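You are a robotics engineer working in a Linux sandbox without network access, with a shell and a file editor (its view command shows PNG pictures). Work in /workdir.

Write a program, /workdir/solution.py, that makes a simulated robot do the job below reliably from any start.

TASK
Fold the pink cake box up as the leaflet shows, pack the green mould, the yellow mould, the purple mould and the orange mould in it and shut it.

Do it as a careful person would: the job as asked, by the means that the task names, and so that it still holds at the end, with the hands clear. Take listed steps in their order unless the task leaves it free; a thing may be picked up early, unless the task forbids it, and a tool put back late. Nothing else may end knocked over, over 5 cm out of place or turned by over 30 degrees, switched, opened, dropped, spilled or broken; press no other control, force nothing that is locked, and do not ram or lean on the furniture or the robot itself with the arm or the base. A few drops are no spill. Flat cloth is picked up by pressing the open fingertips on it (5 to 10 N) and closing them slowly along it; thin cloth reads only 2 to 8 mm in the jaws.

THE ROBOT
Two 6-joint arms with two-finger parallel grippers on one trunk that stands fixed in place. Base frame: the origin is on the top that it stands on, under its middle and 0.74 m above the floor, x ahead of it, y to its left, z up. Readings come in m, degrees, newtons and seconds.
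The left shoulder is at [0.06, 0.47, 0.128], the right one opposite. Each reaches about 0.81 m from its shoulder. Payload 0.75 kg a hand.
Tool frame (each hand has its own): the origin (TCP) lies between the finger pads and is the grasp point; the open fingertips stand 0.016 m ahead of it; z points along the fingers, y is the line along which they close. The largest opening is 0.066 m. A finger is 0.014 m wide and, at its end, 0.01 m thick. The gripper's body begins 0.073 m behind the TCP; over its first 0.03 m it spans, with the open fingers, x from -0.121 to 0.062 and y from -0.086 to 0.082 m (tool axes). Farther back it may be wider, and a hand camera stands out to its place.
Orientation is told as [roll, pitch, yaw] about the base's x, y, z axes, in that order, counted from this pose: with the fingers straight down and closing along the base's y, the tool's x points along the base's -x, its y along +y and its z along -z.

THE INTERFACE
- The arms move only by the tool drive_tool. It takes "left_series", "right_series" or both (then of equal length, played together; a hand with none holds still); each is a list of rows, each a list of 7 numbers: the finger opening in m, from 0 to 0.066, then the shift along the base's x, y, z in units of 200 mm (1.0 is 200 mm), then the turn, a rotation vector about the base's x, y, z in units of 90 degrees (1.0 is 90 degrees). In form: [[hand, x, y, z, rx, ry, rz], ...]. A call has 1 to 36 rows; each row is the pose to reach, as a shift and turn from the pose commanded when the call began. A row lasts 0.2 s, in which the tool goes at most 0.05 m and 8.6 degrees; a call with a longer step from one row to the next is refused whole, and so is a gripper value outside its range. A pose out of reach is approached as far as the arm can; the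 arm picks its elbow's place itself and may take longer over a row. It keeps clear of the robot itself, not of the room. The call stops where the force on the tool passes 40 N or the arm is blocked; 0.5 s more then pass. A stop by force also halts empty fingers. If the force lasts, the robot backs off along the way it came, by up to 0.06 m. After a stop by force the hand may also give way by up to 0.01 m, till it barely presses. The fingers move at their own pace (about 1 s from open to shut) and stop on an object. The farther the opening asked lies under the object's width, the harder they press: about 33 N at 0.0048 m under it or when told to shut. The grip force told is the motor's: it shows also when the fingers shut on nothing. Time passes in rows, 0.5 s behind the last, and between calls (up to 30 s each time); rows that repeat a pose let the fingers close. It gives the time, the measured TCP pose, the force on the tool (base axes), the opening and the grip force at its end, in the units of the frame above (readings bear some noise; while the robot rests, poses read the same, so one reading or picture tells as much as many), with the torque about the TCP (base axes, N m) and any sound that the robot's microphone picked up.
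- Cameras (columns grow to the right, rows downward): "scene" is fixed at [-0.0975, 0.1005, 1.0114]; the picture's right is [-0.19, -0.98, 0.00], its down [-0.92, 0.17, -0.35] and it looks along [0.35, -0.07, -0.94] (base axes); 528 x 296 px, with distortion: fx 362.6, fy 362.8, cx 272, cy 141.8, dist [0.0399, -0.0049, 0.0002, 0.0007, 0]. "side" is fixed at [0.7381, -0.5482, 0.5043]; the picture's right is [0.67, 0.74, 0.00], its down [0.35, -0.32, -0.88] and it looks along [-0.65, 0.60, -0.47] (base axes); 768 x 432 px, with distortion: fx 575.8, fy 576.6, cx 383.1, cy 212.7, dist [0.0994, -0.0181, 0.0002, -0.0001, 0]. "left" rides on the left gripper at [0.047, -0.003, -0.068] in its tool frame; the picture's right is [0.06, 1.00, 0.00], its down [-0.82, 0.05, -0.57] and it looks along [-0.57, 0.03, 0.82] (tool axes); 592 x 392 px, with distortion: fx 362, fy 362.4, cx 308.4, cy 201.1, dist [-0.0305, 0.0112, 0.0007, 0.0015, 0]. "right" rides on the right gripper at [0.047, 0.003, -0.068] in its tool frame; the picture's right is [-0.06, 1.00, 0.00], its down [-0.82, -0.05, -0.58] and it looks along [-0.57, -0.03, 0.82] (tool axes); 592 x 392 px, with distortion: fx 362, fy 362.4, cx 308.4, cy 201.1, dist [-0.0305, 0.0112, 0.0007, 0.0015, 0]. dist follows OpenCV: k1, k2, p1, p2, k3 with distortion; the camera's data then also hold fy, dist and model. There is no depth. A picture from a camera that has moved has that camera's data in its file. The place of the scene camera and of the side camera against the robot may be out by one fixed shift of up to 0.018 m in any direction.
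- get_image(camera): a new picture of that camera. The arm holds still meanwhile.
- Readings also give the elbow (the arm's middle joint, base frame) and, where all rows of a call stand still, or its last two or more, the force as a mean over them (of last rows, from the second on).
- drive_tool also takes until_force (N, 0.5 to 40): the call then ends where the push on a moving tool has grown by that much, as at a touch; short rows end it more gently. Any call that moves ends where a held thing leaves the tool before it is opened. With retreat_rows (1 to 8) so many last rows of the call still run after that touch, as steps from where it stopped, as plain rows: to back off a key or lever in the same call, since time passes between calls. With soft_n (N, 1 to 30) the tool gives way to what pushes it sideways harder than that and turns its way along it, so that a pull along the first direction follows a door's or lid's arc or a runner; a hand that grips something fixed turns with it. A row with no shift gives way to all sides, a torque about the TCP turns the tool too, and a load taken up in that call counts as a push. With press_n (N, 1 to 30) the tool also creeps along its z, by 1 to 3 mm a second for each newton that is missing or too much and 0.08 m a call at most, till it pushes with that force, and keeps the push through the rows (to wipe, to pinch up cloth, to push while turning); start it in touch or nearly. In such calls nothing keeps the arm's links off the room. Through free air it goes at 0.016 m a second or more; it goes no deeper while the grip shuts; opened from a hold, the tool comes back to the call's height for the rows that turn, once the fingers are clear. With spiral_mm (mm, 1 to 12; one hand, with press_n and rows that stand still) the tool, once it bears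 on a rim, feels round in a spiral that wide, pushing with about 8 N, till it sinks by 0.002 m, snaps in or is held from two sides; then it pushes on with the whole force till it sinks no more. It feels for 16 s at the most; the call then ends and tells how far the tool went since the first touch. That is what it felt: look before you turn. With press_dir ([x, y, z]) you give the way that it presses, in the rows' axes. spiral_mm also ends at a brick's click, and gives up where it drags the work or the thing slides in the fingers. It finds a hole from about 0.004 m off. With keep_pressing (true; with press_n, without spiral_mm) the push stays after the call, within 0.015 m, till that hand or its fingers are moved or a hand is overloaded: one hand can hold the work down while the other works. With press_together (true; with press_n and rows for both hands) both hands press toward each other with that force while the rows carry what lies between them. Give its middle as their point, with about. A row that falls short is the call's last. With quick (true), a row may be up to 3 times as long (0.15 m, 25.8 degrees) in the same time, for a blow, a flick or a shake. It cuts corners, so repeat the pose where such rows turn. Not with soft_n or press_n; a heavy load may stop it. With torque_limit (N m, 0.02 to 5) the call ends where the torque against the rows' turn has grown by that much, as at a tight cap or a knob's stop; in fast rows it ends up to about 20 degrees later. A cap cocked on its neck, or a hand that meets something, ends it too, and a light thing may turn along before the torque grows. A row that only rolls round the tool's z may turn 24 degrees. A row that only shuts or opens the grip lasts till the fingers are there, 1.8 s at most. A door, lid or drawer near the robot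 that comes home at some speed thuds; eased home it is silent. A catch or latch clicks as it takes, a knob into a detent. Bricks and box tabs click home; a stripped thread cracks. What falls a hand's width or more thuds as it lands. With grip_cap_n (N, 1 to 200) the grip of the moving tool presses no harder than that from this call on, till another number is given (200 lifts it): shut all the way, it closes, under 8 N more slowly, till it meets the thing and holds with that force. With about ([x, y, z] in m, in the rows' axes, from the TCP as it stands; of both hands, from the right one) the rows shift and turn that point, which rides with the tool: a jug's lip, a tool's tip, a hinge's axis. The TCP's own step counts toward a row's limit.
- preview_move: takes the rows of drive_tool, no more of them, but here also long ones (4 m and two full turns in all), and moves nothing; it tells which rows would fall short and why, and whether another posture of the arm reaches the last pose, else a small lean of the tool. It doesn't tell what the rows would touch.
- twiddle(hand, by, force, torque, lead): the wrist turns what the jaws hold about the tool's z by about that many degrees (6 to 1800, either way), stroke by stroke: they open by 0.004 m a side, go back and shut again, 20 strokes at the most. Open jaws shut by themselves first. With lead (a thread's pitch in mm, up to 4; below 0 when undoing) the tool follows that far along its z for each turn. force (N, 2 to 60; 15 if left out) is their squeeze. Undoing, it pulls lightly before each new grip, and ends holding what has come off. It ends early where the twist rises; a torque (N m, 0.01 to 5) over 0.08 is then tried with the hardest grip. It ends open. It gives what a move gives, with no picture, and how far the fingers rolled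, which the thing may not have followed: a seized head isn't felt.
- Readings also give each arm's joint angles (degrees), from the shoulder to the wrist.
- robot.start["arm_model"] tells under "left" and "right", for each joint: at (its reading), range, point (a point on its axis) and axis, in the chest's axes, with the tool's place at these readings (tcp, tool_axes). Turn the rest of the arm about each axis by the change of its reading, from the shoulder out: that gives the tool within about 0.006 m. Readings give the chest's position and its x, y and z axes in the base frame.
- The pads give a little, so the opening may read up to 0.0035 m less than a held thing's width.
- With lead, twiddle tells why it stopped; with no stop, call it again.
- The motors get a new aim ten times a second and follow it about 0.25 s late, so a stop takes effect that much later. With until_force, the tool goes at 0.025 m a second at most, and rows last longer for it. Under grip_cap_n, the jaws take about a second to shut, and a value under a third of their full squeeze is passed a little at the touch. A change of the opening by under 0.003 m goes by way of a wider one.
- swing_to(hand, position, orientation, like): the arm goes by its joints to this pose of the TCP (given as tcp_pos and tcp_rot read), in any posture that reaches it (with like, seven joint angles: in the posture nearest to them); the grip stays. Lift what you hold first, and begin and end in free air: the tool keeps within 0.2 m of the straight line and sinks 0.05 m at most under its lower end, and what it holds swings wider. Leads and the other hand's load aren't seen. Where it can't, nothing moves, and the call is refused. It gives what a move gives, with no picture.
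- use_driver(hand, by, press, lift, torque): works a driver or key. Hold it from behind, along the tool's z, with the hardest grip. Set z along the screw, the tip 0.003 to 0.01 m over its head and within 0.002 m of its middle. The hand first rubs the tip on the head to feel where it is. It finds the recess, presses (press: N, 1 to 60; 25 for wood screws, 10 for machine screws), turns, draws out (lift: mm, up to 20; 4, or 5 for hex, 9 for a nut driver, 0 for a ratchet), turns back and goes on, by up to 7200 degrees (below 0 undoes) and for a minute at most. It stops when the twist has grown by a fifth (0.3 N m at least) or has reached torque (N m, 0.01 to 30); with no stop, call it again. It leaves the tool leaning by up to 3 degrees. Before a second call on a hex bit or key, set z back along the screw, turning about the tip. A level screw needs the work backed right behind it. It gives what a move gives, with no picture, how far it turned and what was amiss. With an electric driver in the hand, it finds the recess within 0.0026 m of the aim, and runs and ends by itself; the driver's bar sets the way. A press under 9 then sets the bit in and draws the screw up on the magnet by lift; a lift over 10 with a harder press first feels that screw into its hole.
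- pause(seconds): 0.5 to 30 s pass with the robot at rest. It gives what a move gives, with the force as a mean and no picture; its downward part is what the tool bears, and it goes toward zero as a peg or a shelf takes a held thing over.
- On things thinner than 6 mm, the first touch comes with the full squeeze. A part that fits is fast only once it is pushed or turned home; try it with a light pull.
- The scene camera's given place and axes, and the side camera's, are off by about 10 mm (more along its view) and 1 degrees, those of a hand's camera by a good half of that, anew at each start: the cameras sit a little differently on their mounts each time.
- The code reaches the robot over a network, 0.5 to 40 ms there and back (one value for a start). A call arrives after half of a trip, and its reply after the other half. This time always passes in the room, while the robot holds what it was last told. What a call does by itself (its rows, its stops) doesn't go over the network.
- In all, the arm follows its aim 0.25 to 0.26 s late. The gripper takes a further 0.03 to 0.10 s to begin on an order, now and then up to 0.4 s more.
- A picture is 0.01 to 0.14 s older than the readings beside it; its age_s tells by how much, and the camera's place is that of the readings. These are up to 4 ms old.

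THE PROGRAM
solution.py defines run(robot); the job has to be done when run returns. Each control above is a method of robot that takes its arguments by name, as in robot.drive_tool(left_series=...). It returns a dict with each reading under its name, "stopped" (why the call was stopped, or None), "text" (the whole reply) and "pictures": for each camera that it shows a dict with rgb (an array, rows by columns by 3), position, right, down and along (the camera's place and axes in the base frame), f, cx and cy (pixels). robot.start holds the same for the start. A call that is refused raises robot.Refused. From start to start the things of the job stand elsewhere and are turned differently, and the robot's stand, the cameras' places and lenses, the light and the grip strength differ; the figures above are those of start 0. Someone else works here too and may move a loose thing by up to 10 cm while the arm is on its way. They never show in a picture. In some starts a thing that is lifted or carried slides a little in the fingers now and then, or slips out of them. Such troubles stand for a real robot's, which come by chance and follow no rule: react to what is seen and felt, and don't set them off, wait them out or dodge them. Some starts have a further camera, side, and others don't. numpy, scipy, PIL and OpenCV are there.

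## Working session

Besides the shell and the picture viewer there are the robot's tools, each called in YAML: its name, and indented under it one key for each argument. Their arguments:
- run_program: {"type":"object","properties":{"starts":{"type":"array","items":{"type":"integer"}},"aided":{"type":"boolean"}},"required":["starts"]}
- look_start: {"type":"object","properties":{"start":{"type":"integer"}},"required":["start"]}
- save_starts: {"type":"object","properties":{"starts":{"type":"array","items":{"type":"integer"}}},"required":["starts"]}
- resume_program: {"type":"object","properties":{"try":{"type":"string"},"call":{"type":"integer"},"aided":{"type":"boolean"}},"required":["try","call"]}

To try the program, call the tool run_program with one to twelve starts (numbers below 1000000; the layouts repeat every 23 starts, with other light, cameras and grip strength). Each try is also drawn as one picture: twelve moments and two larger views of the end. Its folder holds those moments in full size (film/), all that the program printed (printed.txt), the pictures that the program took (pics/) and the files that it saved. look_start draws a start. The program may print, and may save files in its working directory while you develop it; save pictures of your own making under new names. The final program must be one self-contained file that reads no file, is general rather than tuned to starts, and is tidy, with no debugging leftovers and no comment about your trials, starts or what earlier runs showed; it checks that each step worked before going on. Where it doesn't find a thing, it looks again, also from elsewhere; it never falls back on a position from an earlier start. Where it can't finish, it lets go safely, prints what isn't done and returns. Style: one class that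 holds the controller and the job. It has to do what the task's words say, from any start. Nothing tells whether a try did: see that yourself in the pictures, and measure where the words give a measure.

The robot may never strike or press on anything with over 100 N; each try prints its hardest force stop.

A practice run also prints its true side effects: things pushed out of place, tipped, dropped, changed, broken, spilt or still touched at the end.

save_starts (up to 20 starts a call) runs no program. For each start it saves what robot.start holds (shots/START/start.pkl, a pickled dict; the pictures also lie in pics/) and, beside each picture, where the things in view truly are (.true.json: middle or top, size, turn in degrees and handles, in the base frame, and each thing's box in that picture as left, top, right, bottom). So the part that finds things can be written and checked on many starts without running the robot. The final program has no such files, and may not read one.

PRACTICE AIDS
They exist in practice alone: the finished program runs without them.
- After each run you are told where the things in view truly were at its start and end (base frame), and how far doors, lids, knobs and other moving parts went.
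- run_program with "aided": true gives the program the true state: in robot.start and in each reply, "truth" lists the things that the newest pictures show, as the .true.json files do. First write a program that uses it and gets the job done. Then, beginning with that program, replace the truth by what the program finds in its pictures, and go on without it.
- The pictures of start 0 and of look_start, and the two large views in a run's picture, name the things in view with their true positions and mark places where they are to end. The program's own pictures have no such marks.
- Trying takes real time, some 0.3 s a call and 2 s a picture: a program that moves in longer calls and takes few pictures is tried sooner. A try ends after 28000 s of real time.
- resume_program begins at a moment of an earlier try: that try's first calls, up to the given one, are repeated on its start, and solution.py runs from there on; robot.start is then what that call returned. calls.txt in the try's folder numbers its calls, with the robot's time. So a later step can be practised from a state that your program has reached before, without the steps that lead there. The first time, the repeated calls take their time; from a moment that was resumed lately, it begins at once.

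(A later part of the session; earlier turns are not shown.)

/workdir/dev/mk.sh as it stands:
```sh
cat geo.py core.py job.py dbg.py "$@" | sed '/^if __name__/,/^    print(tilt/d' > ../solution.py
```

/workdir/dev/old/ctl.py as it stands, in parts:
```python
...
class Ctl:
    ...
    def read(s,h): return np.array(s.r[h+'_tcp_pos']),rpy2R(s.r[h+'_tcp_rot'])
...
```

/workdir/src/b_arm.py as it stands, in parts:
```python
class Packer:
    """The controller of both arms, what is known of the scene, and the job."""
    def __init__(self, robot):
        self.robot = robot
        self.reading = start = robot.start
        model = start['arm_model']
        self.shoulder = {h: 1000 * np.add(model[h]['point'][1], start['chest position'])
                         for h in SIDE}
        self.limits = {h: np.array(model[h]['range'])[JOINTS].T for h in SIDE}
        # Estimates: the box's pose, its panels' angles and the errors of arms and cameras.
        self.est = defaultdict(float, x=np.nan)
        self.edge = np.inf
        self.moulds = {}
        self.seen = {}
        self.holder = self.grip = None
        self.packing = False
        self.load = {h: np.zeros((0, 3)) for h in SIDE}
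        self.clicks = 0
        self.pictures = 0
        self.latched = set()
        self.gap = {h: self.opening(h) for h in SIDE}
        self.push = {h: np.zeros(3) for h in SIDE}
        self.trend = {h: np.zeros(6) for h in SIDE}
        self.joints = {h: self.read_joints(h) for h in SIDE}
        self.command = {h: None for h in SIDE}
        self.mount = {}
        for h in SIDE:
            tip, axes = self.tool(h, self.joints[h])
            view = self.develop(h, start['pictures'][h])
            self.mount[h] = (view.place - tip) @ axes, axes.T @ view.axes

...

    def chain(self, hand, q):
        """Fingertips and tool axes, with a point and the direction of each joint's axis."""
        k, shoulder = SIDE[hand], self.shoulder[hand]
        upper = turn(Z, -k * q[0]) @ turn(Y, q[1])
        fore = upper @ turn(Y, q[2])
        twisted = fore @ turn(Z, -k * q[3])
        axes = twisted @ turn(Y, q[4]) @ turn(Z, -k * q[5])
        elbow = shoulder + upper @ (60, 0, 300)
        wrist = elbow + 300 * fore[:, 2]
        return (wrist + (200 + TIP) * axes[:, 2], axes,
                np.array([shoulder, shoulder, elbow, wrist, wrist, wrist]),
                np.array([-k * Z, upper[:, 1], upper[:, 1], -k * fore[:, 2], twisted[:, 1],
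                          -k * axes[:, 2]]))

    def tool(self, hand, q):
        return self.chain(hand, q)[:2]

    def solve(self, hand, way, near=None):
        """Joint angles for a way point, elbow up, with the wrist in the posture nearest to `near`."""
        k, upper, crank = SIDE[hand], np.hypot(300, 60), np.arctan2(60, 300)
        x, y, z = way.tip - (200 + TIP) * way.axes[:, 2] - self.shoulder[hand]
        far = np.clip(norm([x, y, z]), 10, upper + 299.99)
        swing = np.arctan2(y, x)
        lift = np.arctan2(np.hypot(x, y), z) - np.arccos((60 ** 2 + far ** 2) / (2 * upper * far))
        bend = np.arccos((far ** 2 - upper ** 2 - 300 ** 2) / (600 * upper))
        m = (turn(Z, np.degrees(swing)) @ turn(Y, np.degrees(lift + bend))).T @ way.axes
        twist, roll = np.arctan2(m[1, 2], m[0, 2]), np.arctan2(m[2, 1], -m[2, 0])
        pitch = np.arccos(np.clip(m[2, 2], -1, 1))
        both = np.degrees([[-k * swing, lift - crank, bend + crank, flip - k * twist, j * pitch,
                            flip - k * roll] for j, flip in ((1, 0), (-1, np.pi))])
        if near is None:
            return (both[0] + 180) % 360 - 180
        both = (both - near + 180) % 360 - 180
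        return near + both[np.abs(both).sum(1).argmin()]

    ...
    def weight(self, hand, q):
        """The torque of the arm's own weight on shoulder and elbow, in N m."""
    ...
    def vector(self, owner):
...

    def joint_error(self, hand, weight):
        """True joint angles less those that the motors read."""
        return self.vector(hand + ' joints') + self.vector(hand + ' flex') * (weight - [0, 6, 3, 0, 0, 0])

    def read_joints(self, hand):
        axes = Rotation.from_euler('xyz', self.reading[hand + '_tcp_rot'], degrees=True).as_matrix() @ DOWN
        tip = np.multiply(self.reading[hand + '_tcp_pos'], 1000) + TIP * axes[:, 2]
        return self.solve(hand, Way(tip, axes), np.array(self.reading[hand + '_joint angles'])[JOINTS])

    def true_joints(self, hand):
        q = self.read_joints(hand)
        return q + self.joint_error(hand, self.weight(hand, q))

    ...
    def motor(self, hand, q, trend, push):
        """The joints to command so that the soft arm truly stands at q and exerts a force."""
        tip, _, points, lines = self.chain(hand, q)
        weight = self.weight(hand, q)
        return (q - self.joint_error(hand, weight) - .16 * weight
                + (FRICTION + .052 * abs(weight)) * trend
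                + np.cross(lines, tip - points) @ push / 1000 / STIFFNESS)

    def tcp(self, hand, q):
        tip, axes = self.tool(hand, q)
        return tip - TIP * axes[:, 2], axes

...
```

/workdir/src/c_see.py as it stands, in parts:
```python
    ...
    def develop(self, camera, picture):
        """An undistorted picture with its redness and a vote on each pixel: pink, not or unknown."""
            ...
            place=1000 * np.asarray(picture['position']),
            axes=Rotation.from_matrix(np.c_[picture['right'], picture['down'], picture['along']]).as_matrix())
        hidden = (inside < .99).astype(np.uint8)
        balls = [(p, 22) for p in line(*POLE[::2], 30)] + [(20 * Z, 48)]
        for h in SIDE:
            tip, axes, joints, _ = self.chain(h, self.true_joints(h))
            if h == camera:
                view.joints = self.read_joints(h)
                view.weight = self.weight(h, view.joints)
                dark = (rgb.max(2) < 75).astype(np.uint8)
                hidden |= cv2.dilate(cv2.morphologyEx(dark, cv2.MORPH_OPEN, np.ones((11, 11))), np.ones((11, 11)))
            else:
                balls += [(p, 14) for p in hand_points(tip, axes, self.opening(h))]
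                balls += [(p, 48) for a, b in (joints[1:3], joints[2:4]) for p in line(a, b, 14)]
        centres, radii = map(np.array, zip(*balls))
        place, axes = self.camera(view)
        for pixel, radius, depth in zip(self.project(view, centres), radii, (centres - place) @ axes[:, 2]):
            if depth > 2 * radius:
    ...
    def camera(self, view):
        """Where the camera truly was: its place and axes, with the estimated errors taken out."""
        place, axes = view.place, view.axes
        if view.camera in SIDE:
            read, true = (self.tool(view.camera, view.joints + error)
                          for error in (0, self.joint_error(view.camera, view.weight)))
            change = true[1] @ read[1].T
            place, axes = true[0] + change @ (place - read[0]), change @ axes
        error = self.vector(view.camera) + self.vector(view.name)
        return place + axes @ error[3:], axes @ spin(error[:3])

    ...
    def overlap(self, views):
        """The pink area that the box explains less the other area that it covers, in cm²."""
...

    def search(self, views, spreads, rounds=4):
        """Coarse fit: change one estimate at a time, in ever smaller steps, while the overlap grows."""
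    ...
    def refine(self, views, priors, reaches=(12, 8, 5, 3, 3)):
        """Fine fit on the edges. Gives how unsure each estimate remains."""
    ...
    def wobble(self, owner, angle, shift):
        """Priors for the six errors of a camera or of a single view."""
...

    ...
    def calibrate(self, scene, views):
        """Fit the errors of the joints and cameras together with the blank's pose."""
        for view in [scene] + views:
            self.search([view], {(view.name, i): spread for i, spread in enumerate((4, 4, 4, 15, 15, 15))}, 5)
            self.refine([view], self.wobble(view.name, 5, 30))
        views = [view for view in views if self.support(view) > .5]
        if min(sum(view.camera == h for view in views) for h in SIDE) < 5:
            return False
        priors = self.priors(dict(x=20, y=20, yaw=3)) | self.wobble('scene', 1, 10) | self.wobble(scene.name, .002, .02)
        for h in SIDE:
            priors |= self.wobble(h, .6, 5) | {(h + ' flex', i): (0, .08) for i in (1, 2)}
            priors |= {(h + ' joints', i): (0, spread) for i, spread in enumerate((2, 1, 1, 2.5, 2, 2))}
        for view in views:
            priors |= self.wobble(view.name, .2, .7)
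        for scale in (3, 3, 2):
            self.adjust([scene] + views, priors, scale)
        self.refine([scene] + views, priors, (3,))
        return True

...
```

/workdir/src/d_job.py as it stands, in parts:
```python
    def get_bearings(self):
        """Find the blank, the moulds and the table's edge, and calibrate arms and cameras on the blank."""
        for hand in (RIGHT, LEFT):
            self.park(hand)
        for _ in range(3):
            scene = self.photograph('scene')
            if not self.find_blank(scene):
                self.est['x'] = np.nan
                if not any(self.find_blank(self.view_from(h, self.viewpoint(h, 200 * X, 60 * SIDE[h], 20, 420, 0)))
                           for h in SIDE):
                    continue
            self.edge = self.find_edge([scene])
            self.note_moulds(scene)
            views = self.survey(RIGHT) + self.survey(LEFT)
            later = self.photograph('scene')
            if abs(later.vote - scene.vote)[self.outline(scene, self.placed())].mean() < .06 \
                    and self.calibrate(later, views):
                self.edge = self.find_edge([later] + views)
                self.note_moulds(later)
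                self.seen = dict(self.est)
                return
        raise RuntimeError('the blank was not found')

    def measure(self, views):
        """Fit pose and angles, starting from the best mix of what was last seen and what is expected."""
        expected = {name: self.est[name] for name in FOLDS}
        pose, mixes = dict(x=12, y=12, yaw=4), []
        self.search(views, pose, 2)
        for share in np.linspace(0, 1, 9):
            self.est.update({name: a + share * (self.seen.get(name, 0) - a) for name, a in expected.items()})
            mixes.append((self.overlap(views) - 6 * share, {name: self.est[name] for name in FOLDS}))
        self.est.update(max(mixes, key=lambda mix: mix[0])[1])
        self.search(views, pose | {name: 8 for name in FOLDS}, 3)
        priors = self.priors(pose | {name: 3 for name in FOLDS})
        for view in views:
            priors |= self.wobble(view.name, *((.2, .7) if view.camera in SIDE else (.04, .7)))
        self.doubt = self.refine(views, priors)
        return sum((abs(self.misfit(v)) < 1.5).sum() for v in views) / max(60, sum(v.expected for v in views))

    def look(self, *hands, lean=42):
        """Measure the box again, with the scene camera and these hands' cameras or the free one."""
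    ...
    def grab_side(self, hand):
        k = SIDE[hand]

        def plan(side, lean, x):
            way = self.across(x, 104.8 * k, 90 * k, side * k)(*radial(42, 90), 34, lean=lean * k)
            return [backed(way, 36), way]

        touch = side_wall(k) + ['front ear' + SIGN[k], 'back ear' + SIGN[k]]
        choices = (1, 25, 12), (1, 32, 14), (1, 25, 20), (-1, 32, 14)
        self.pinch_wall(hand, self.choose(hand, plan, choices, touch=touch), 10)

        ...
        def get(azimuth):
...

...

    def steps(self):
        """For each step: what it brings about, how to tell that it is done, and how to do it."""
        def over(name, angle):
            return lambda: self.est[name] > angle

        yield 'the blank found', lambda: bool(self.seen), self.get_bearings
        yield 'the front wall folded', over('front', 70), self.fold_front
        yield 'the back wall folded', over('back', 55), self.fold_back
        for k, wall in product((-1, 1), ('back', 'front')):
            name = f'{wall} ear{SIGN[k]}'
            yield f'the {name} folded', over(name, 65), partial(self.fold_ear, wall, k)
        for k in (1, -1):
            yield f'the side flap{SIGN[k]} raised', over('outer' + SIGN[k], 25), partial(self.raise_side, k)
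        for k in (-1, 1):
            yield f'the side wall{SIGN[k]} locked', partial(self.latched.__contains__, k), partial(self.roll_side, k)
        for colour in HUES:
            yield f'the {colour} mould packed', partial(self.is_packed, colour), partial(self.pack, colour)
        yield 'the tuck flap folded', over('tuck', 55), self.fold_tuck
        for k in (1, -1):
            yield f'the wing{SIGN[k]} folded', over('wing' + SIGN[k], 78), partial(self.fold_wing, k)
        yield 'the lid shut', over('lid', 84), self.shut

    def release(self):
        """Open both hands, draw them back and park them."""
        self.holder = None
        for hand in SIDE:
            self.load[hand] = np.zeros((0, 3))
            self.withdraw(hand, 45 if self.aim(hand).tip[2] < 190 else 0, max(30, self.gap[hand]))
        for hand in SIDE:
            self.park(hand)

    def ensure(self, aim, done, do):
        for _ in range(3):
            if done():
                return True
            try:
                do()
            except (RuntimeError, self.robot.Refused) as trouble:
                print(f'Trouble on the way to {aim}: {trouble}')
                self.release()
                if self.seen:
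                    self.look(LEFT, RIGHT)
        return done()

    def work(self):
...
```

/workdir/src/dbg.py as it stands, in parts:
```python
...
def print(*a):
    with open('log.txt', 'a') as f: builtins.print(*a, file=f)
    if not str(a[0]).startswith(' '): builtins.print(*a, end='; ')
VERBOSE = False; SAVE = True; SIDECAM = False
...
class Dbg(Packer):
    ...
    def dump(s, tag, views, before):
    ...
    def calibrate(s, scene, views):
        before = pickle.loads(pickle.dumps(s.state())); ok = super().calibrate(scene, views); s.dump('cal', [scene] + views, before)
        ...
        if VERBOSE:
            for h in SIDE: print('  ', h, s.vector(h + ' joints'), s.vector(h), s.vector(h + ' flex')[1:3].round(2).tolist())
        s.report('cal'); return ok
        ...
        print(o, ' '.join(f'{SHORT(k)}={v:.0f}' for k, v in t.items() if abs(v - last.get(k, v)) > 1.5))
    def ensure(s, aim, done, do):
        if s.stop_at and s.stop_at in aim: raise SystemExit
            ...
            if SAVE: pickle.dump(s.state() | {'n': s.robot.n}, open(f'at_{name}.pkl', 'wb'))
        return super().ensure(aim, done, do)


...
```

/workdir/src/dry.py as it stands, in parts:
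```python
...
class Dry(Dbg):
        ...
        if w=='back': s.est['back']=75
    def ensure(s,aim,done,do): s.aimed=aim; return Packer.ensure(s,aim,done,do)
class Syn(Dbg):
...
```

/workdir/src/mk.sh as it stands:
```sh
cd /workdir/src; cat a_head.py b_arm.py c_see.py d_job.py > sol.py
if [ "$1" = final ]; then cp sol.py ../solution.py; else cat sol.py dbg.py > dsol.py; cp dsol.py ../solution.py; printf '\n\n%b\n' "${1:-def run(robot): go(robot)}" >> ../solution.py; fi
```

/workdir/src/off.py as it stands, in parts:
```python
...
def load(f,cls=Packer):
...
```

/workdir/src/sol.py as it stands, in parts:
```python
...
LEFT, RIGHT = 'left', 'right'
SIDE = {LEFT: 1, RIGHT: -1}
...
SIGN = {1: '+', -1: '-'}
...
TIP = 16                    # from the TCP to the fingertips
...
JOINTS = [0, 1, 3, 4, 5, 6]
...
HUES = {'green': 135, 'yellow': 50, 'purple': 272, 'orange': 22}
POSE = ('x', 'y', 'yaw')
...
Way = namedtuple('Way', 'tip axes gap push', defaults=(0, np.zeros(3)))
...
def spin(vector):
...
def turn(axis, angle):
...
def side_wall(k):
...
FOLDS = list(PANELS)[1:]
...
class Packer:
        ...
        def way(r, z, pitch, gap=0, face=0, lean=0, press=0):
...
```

```bash
cd /workdir/src; export OMP_NUM_THREADS=1; python3 - <<'E'
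import re
def sub(f,a,b,n=1):
    s=open(f).read(); assert s.count(a)>=1,(f,a); open(f,'w').write(s.replace(a,b) if n==0 else s.replace(a,b,n))
B='b_arm.py'
sub(B,'''    def chain(self, hand, q):
        """Fingertips and tool axes, with a point and the direction of each joint's axis."""
        k, shoulder = SIDE[hand], self.shoulder[hand]
        upper = turn(Z, -k * q[0]) @ turn(Y, q[1])''','''    def footing(self, hand, true):
        """An arm's axes and shoulder: as they truly stand, or as its readings take them to."""
        error = self.vector(hand + ' foot') * true
        return spin(error[:3]), self.shoulder[hand] + error[3:]

    def chain(self, hand, q, true=True):
        """Fingertips and tool axes, with a point and the direction of each joint's axis."""
        k, (foot, shoulder) = SIDE[hand], self.footing(hand, true)
        upper = foot @ turn(Z, -k * q[0]) @ turn(Y, q[1])''')
sub(B,"np.array([-k * Z, upper[:, 1], upper[:, 1], -k * fore[:, 2], twisted[:, 1],\n                          -k * axes[:, 2]]))","np.array([-k * foot[:, 2], upper[:, 1], upper[:, 1], -k * fore[:, 2], twisted[:, 1],\n                          -k * axes[:, 2]]))")
sub(B,'''    def tool(self, hand, q):
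        return self.chain(hand, q)[:2]

    def solve(self, hand, way, near=None):''','''    def tool(self, hand, q, true=True):
        return self.chain(hand, q, true)[:2]

    def solve(self, hand, way, near=None, true=True):''')
sub(B,"        x, y, z = way.tip - (200 + TIP) * way.axes[:, 2] - self.shoulder[hand]\n","        foot, shoulder = self.footing(hand, true)\n        x, y, z = (way.tip - (200 + TIP) * way.axes[:, 2] - shoulder) @ foot\n")
sub(B,"m = (turn(Z, np.degrees(swing))","m = (foot @ turn(Z, np.degrees(swing))")
sub(B,'''    def joint_error(self, hand, weight):
        """True joint angles less those that the motors read."""
        return self.vector(hand + ' joints') + self.vector(hand + ' flex') * (weight - [0, 6, 3, 0, 0, 0])

''','')
sub(B,"        return self.solve(hand, Way(tip, axes), np.array(self.reading[hand + '_joint angles'])[JOINTS])","        near = np.array(self.reading[hand + '_joint angles'])[JOINTS]\n        return self.solve(hand, Way(tip, axes), near, true=False)")
sub(B,'''        q = self.read_joints(hand)
        return q + self.joint_error(hand, self.weight(hand, q))''','''        return self.read_joints(hand) + self.vector(hand + ' joints')''')
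sub(B,"q - self.joint_error(hand, weight) - .16","q - self.vector(hand + ' joints') - .16")
sub(B,"        tip, axes = self.tool(hand, q)\n        return tip - TIP","        tip, axes = self.tool(hand, q, true=False)\n        return tip - TIP")
C='c_see.py'
sub(C,"                view.weight = self.weight(h, view.joints)\n","")
sub(C,'''            read, true = (self.tool(view.camera, view.joints + error)
                          for error in (0, self.joint_error(view.camera, view.weight)))
''','''            read = self.tool(view.camera, view.joints, true=False)
            true = self.tool(view.camera, view.joints + self.vector(view.camera + ' joints'))
''')
sub(C,"priors |= self.wobble(h, .6, 5) | {(h + ' flex', i): (0, .08) for i in (1, 2)}","priors |= self.wobble(h, .6, 5) | self.wobble(h + ' foot', .4, 3)")
sub('dbg.py',"s.vector(h + ' flex')[1:3].round(2).tolist()","s.vector(h + ' foot')")
E
sh mk.sh; cat > t5.py <<'E'
from off import *
for n in(0,4,9,11):
    s,V,d=load(f'../runs/062_start{n}/look01.pkl'); t=time.time(); s.calibrate(V[0],V[1:]); T=d['truth']
    print(n,'err',np.array([s.est[k]-T[k] for k in POSE]),'own',np.std([s.vector(v.name) for v in V[1:]],0).round(2).tolist(),'%.0fs'%(time.time()-t))
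    for h in SIDE: print('  ',h,s.vector(h+' joints'),s.vector(h),s.vector(h+' foot'))
    print('   scene',s.vector('scene'))
    pickle.dump({k:v for k,v in s.est.items() if not isinstance(k,str) and isinstance(k[0],str)},open(f'../tmp/cal{n}.pkl','wb'))
E
python3 t5.py; cat ../runs/062_start4/log.txt
```

```text
0 err [1.7 0.6 0.3] own [0.03, 0.05, 0.07, 0.17, 0.25, 0.24] 11s
   left [-0.4  0.2 -0.   0.7  0.4  1.2] [ 0.6 -0.1 -0.2  0.5  5.2  0.1] [-0.  -0.5  0.   0.2 -0.2  0.5]
   right [ 0.2  0.2  0.2  0.6 -1.7 -1.4] [-0.4  0.7  0.3  2.6  0.1 -1.5] [-0.2 -0.3  0.  -0.5  0.   2.4]
   scene [ 0.5 -0.5 -0.3 -0.7  1.   5. ]
4 err [-4.3 -2.7 -0.7] own [0.06, 0.08, 0.1, 0.29, 0.23, 0.48] 12s
   left [-0.4 -0.1 -0.2  3.8 -0.4  2. ] [ 0.2  0.2 -0.  -3.3 -0.3  6.5] [-0.1 -0.3  0.  -0.2  1.8 -0.8]
   right [-0.8  0.3  0.3  1.2  1.9 -1.6] [ -0.1   0.1  -0.2   5.1  -3.7 -11.7] [-0.3 -0.5 -0.   0.1 -1.4  1.7]
   scene [-0.3  0.7 -0.5 -5.   0.2 -3.5]
9 err [ 4.   0.1 -0.3] own [0.06, 0.05, 0.05, 0.18, 0.28, 0.35] 12s
   left [ 0.7  0.3 -0.4 -1.5 -0.9 -0. ] [-0.1  0.1  0.   2.9  0.9  7.7] [ 0.2 -0.2 -0.   0.1 -0.5 -0.2]
   right [-0.5  0.2  0.   1.6 -0.4 -0.6] [-0.2 -0.  -0.2  5.8 -0.5  7.9] [-0.2 -0.7 -0.   0.   0.1  0.2]
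   scene [  0.3   0.5  -0.2   2.7  -2.9 -10.3]
11 err [ 7.1 -2.1 -0.5] own [0.05, 0.05, 0.07, 0.23, 0.28, 0.32] 13s
   left [ 1.1  0.2 -0.7 -2.  -2.2 -0.6] [-0.1 -0.1 -0.   2.2 -0.7  4.7] [ 0.1  0.1 -0.   0.2 -1.9  0.4]
   right [ 1.  -0.4 -0.1 -3.7 -1.2 -1.3] [-0.4  0.5  0.2 -3.2  2.2 -1.2] [-0.3  0.1  0.   0.6  2.5 -0.1]
   scene [ 0.3  0.1 -0.3 -5.8 -4.   7.8]
blank_found #0
  cal True support [98, 95, 98, 89, 89, 76, 95, 89, 85, 87, 87, 84, 99, 97, 98, 97, 95, 94, 88] own [0.12, 0.11, 0.1, 0.4, 0.34, 0.53]
   left [-0.6 -0.3 -0.2  3.7 -0.4  1.8] [ 0.3  0.3  0.  -3.4 -0.3  6.4] [0.0, 0.02]
   right [-1.   0.1  0.6  0.9  1.9 -1.8] [ -0.1   0.1  -0.2   5.6  -3.2 -13.2] [0.02, 0.0]
  cal t68 (207 -109 -24) err[-2.7 -3.6 -0.7]
front_wall_folded #44
  look2 0.87 t98 (277 -131 -6) err[-4.3 -4.  -0.5]
  look3 0.88 t114 (285 -129 -1) err[-4.6 -4.9 -0.8] top-=-4[0]
  look4 0.84 t170 (284 -129 -0) err[-4.5 -4.6 -1.1] front=87 fe+=-12 top+=-5[0] fe-=-13 i-=5[-0]
back_wall_folded #80
    tight fold_back right margin 35@1 room 8@0
    tight grab_front left margin 30@4 room 12@1
    tight fingertip left margin 27@0 room 11@0
  look5 0.91 t247 (260 -130 1) err[-3.3 -4.5 -0.6] back=96 tuck=-8[-12] be+=-32 i+=7 be-=-33 top-=-11 i-=13
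back_ear-_folded #109
    tight grab_front left margin 36@1 room 9@1
  look6 0.91 t262 (265 -83 5) err[-3.9 -4.8 -0.3] tuck=-13 i+=7[1]
    tight fold_ear right margin 23@1 room 0@17
  look7 0.89 t292 (263 -81 4) err[-6.4 -5.2 -0.8] front=74[88] back=83[79] lid=-6[1] tuck=-2[-12] wing+=4[1] i+=8[1] fe-=-7[-12] be-=83 o-=-7[0] top-=-7[0] i-=13[-0]
front_ear-_folded #124
  look8 0.83 t310 (265 -81 5) err[-4.7 -5.  -1.3] front=76[88] lid=-4[1] i+=8[1] fe-=91[94] top-=-7[0] i-=13[-0]
stopped at 131
```

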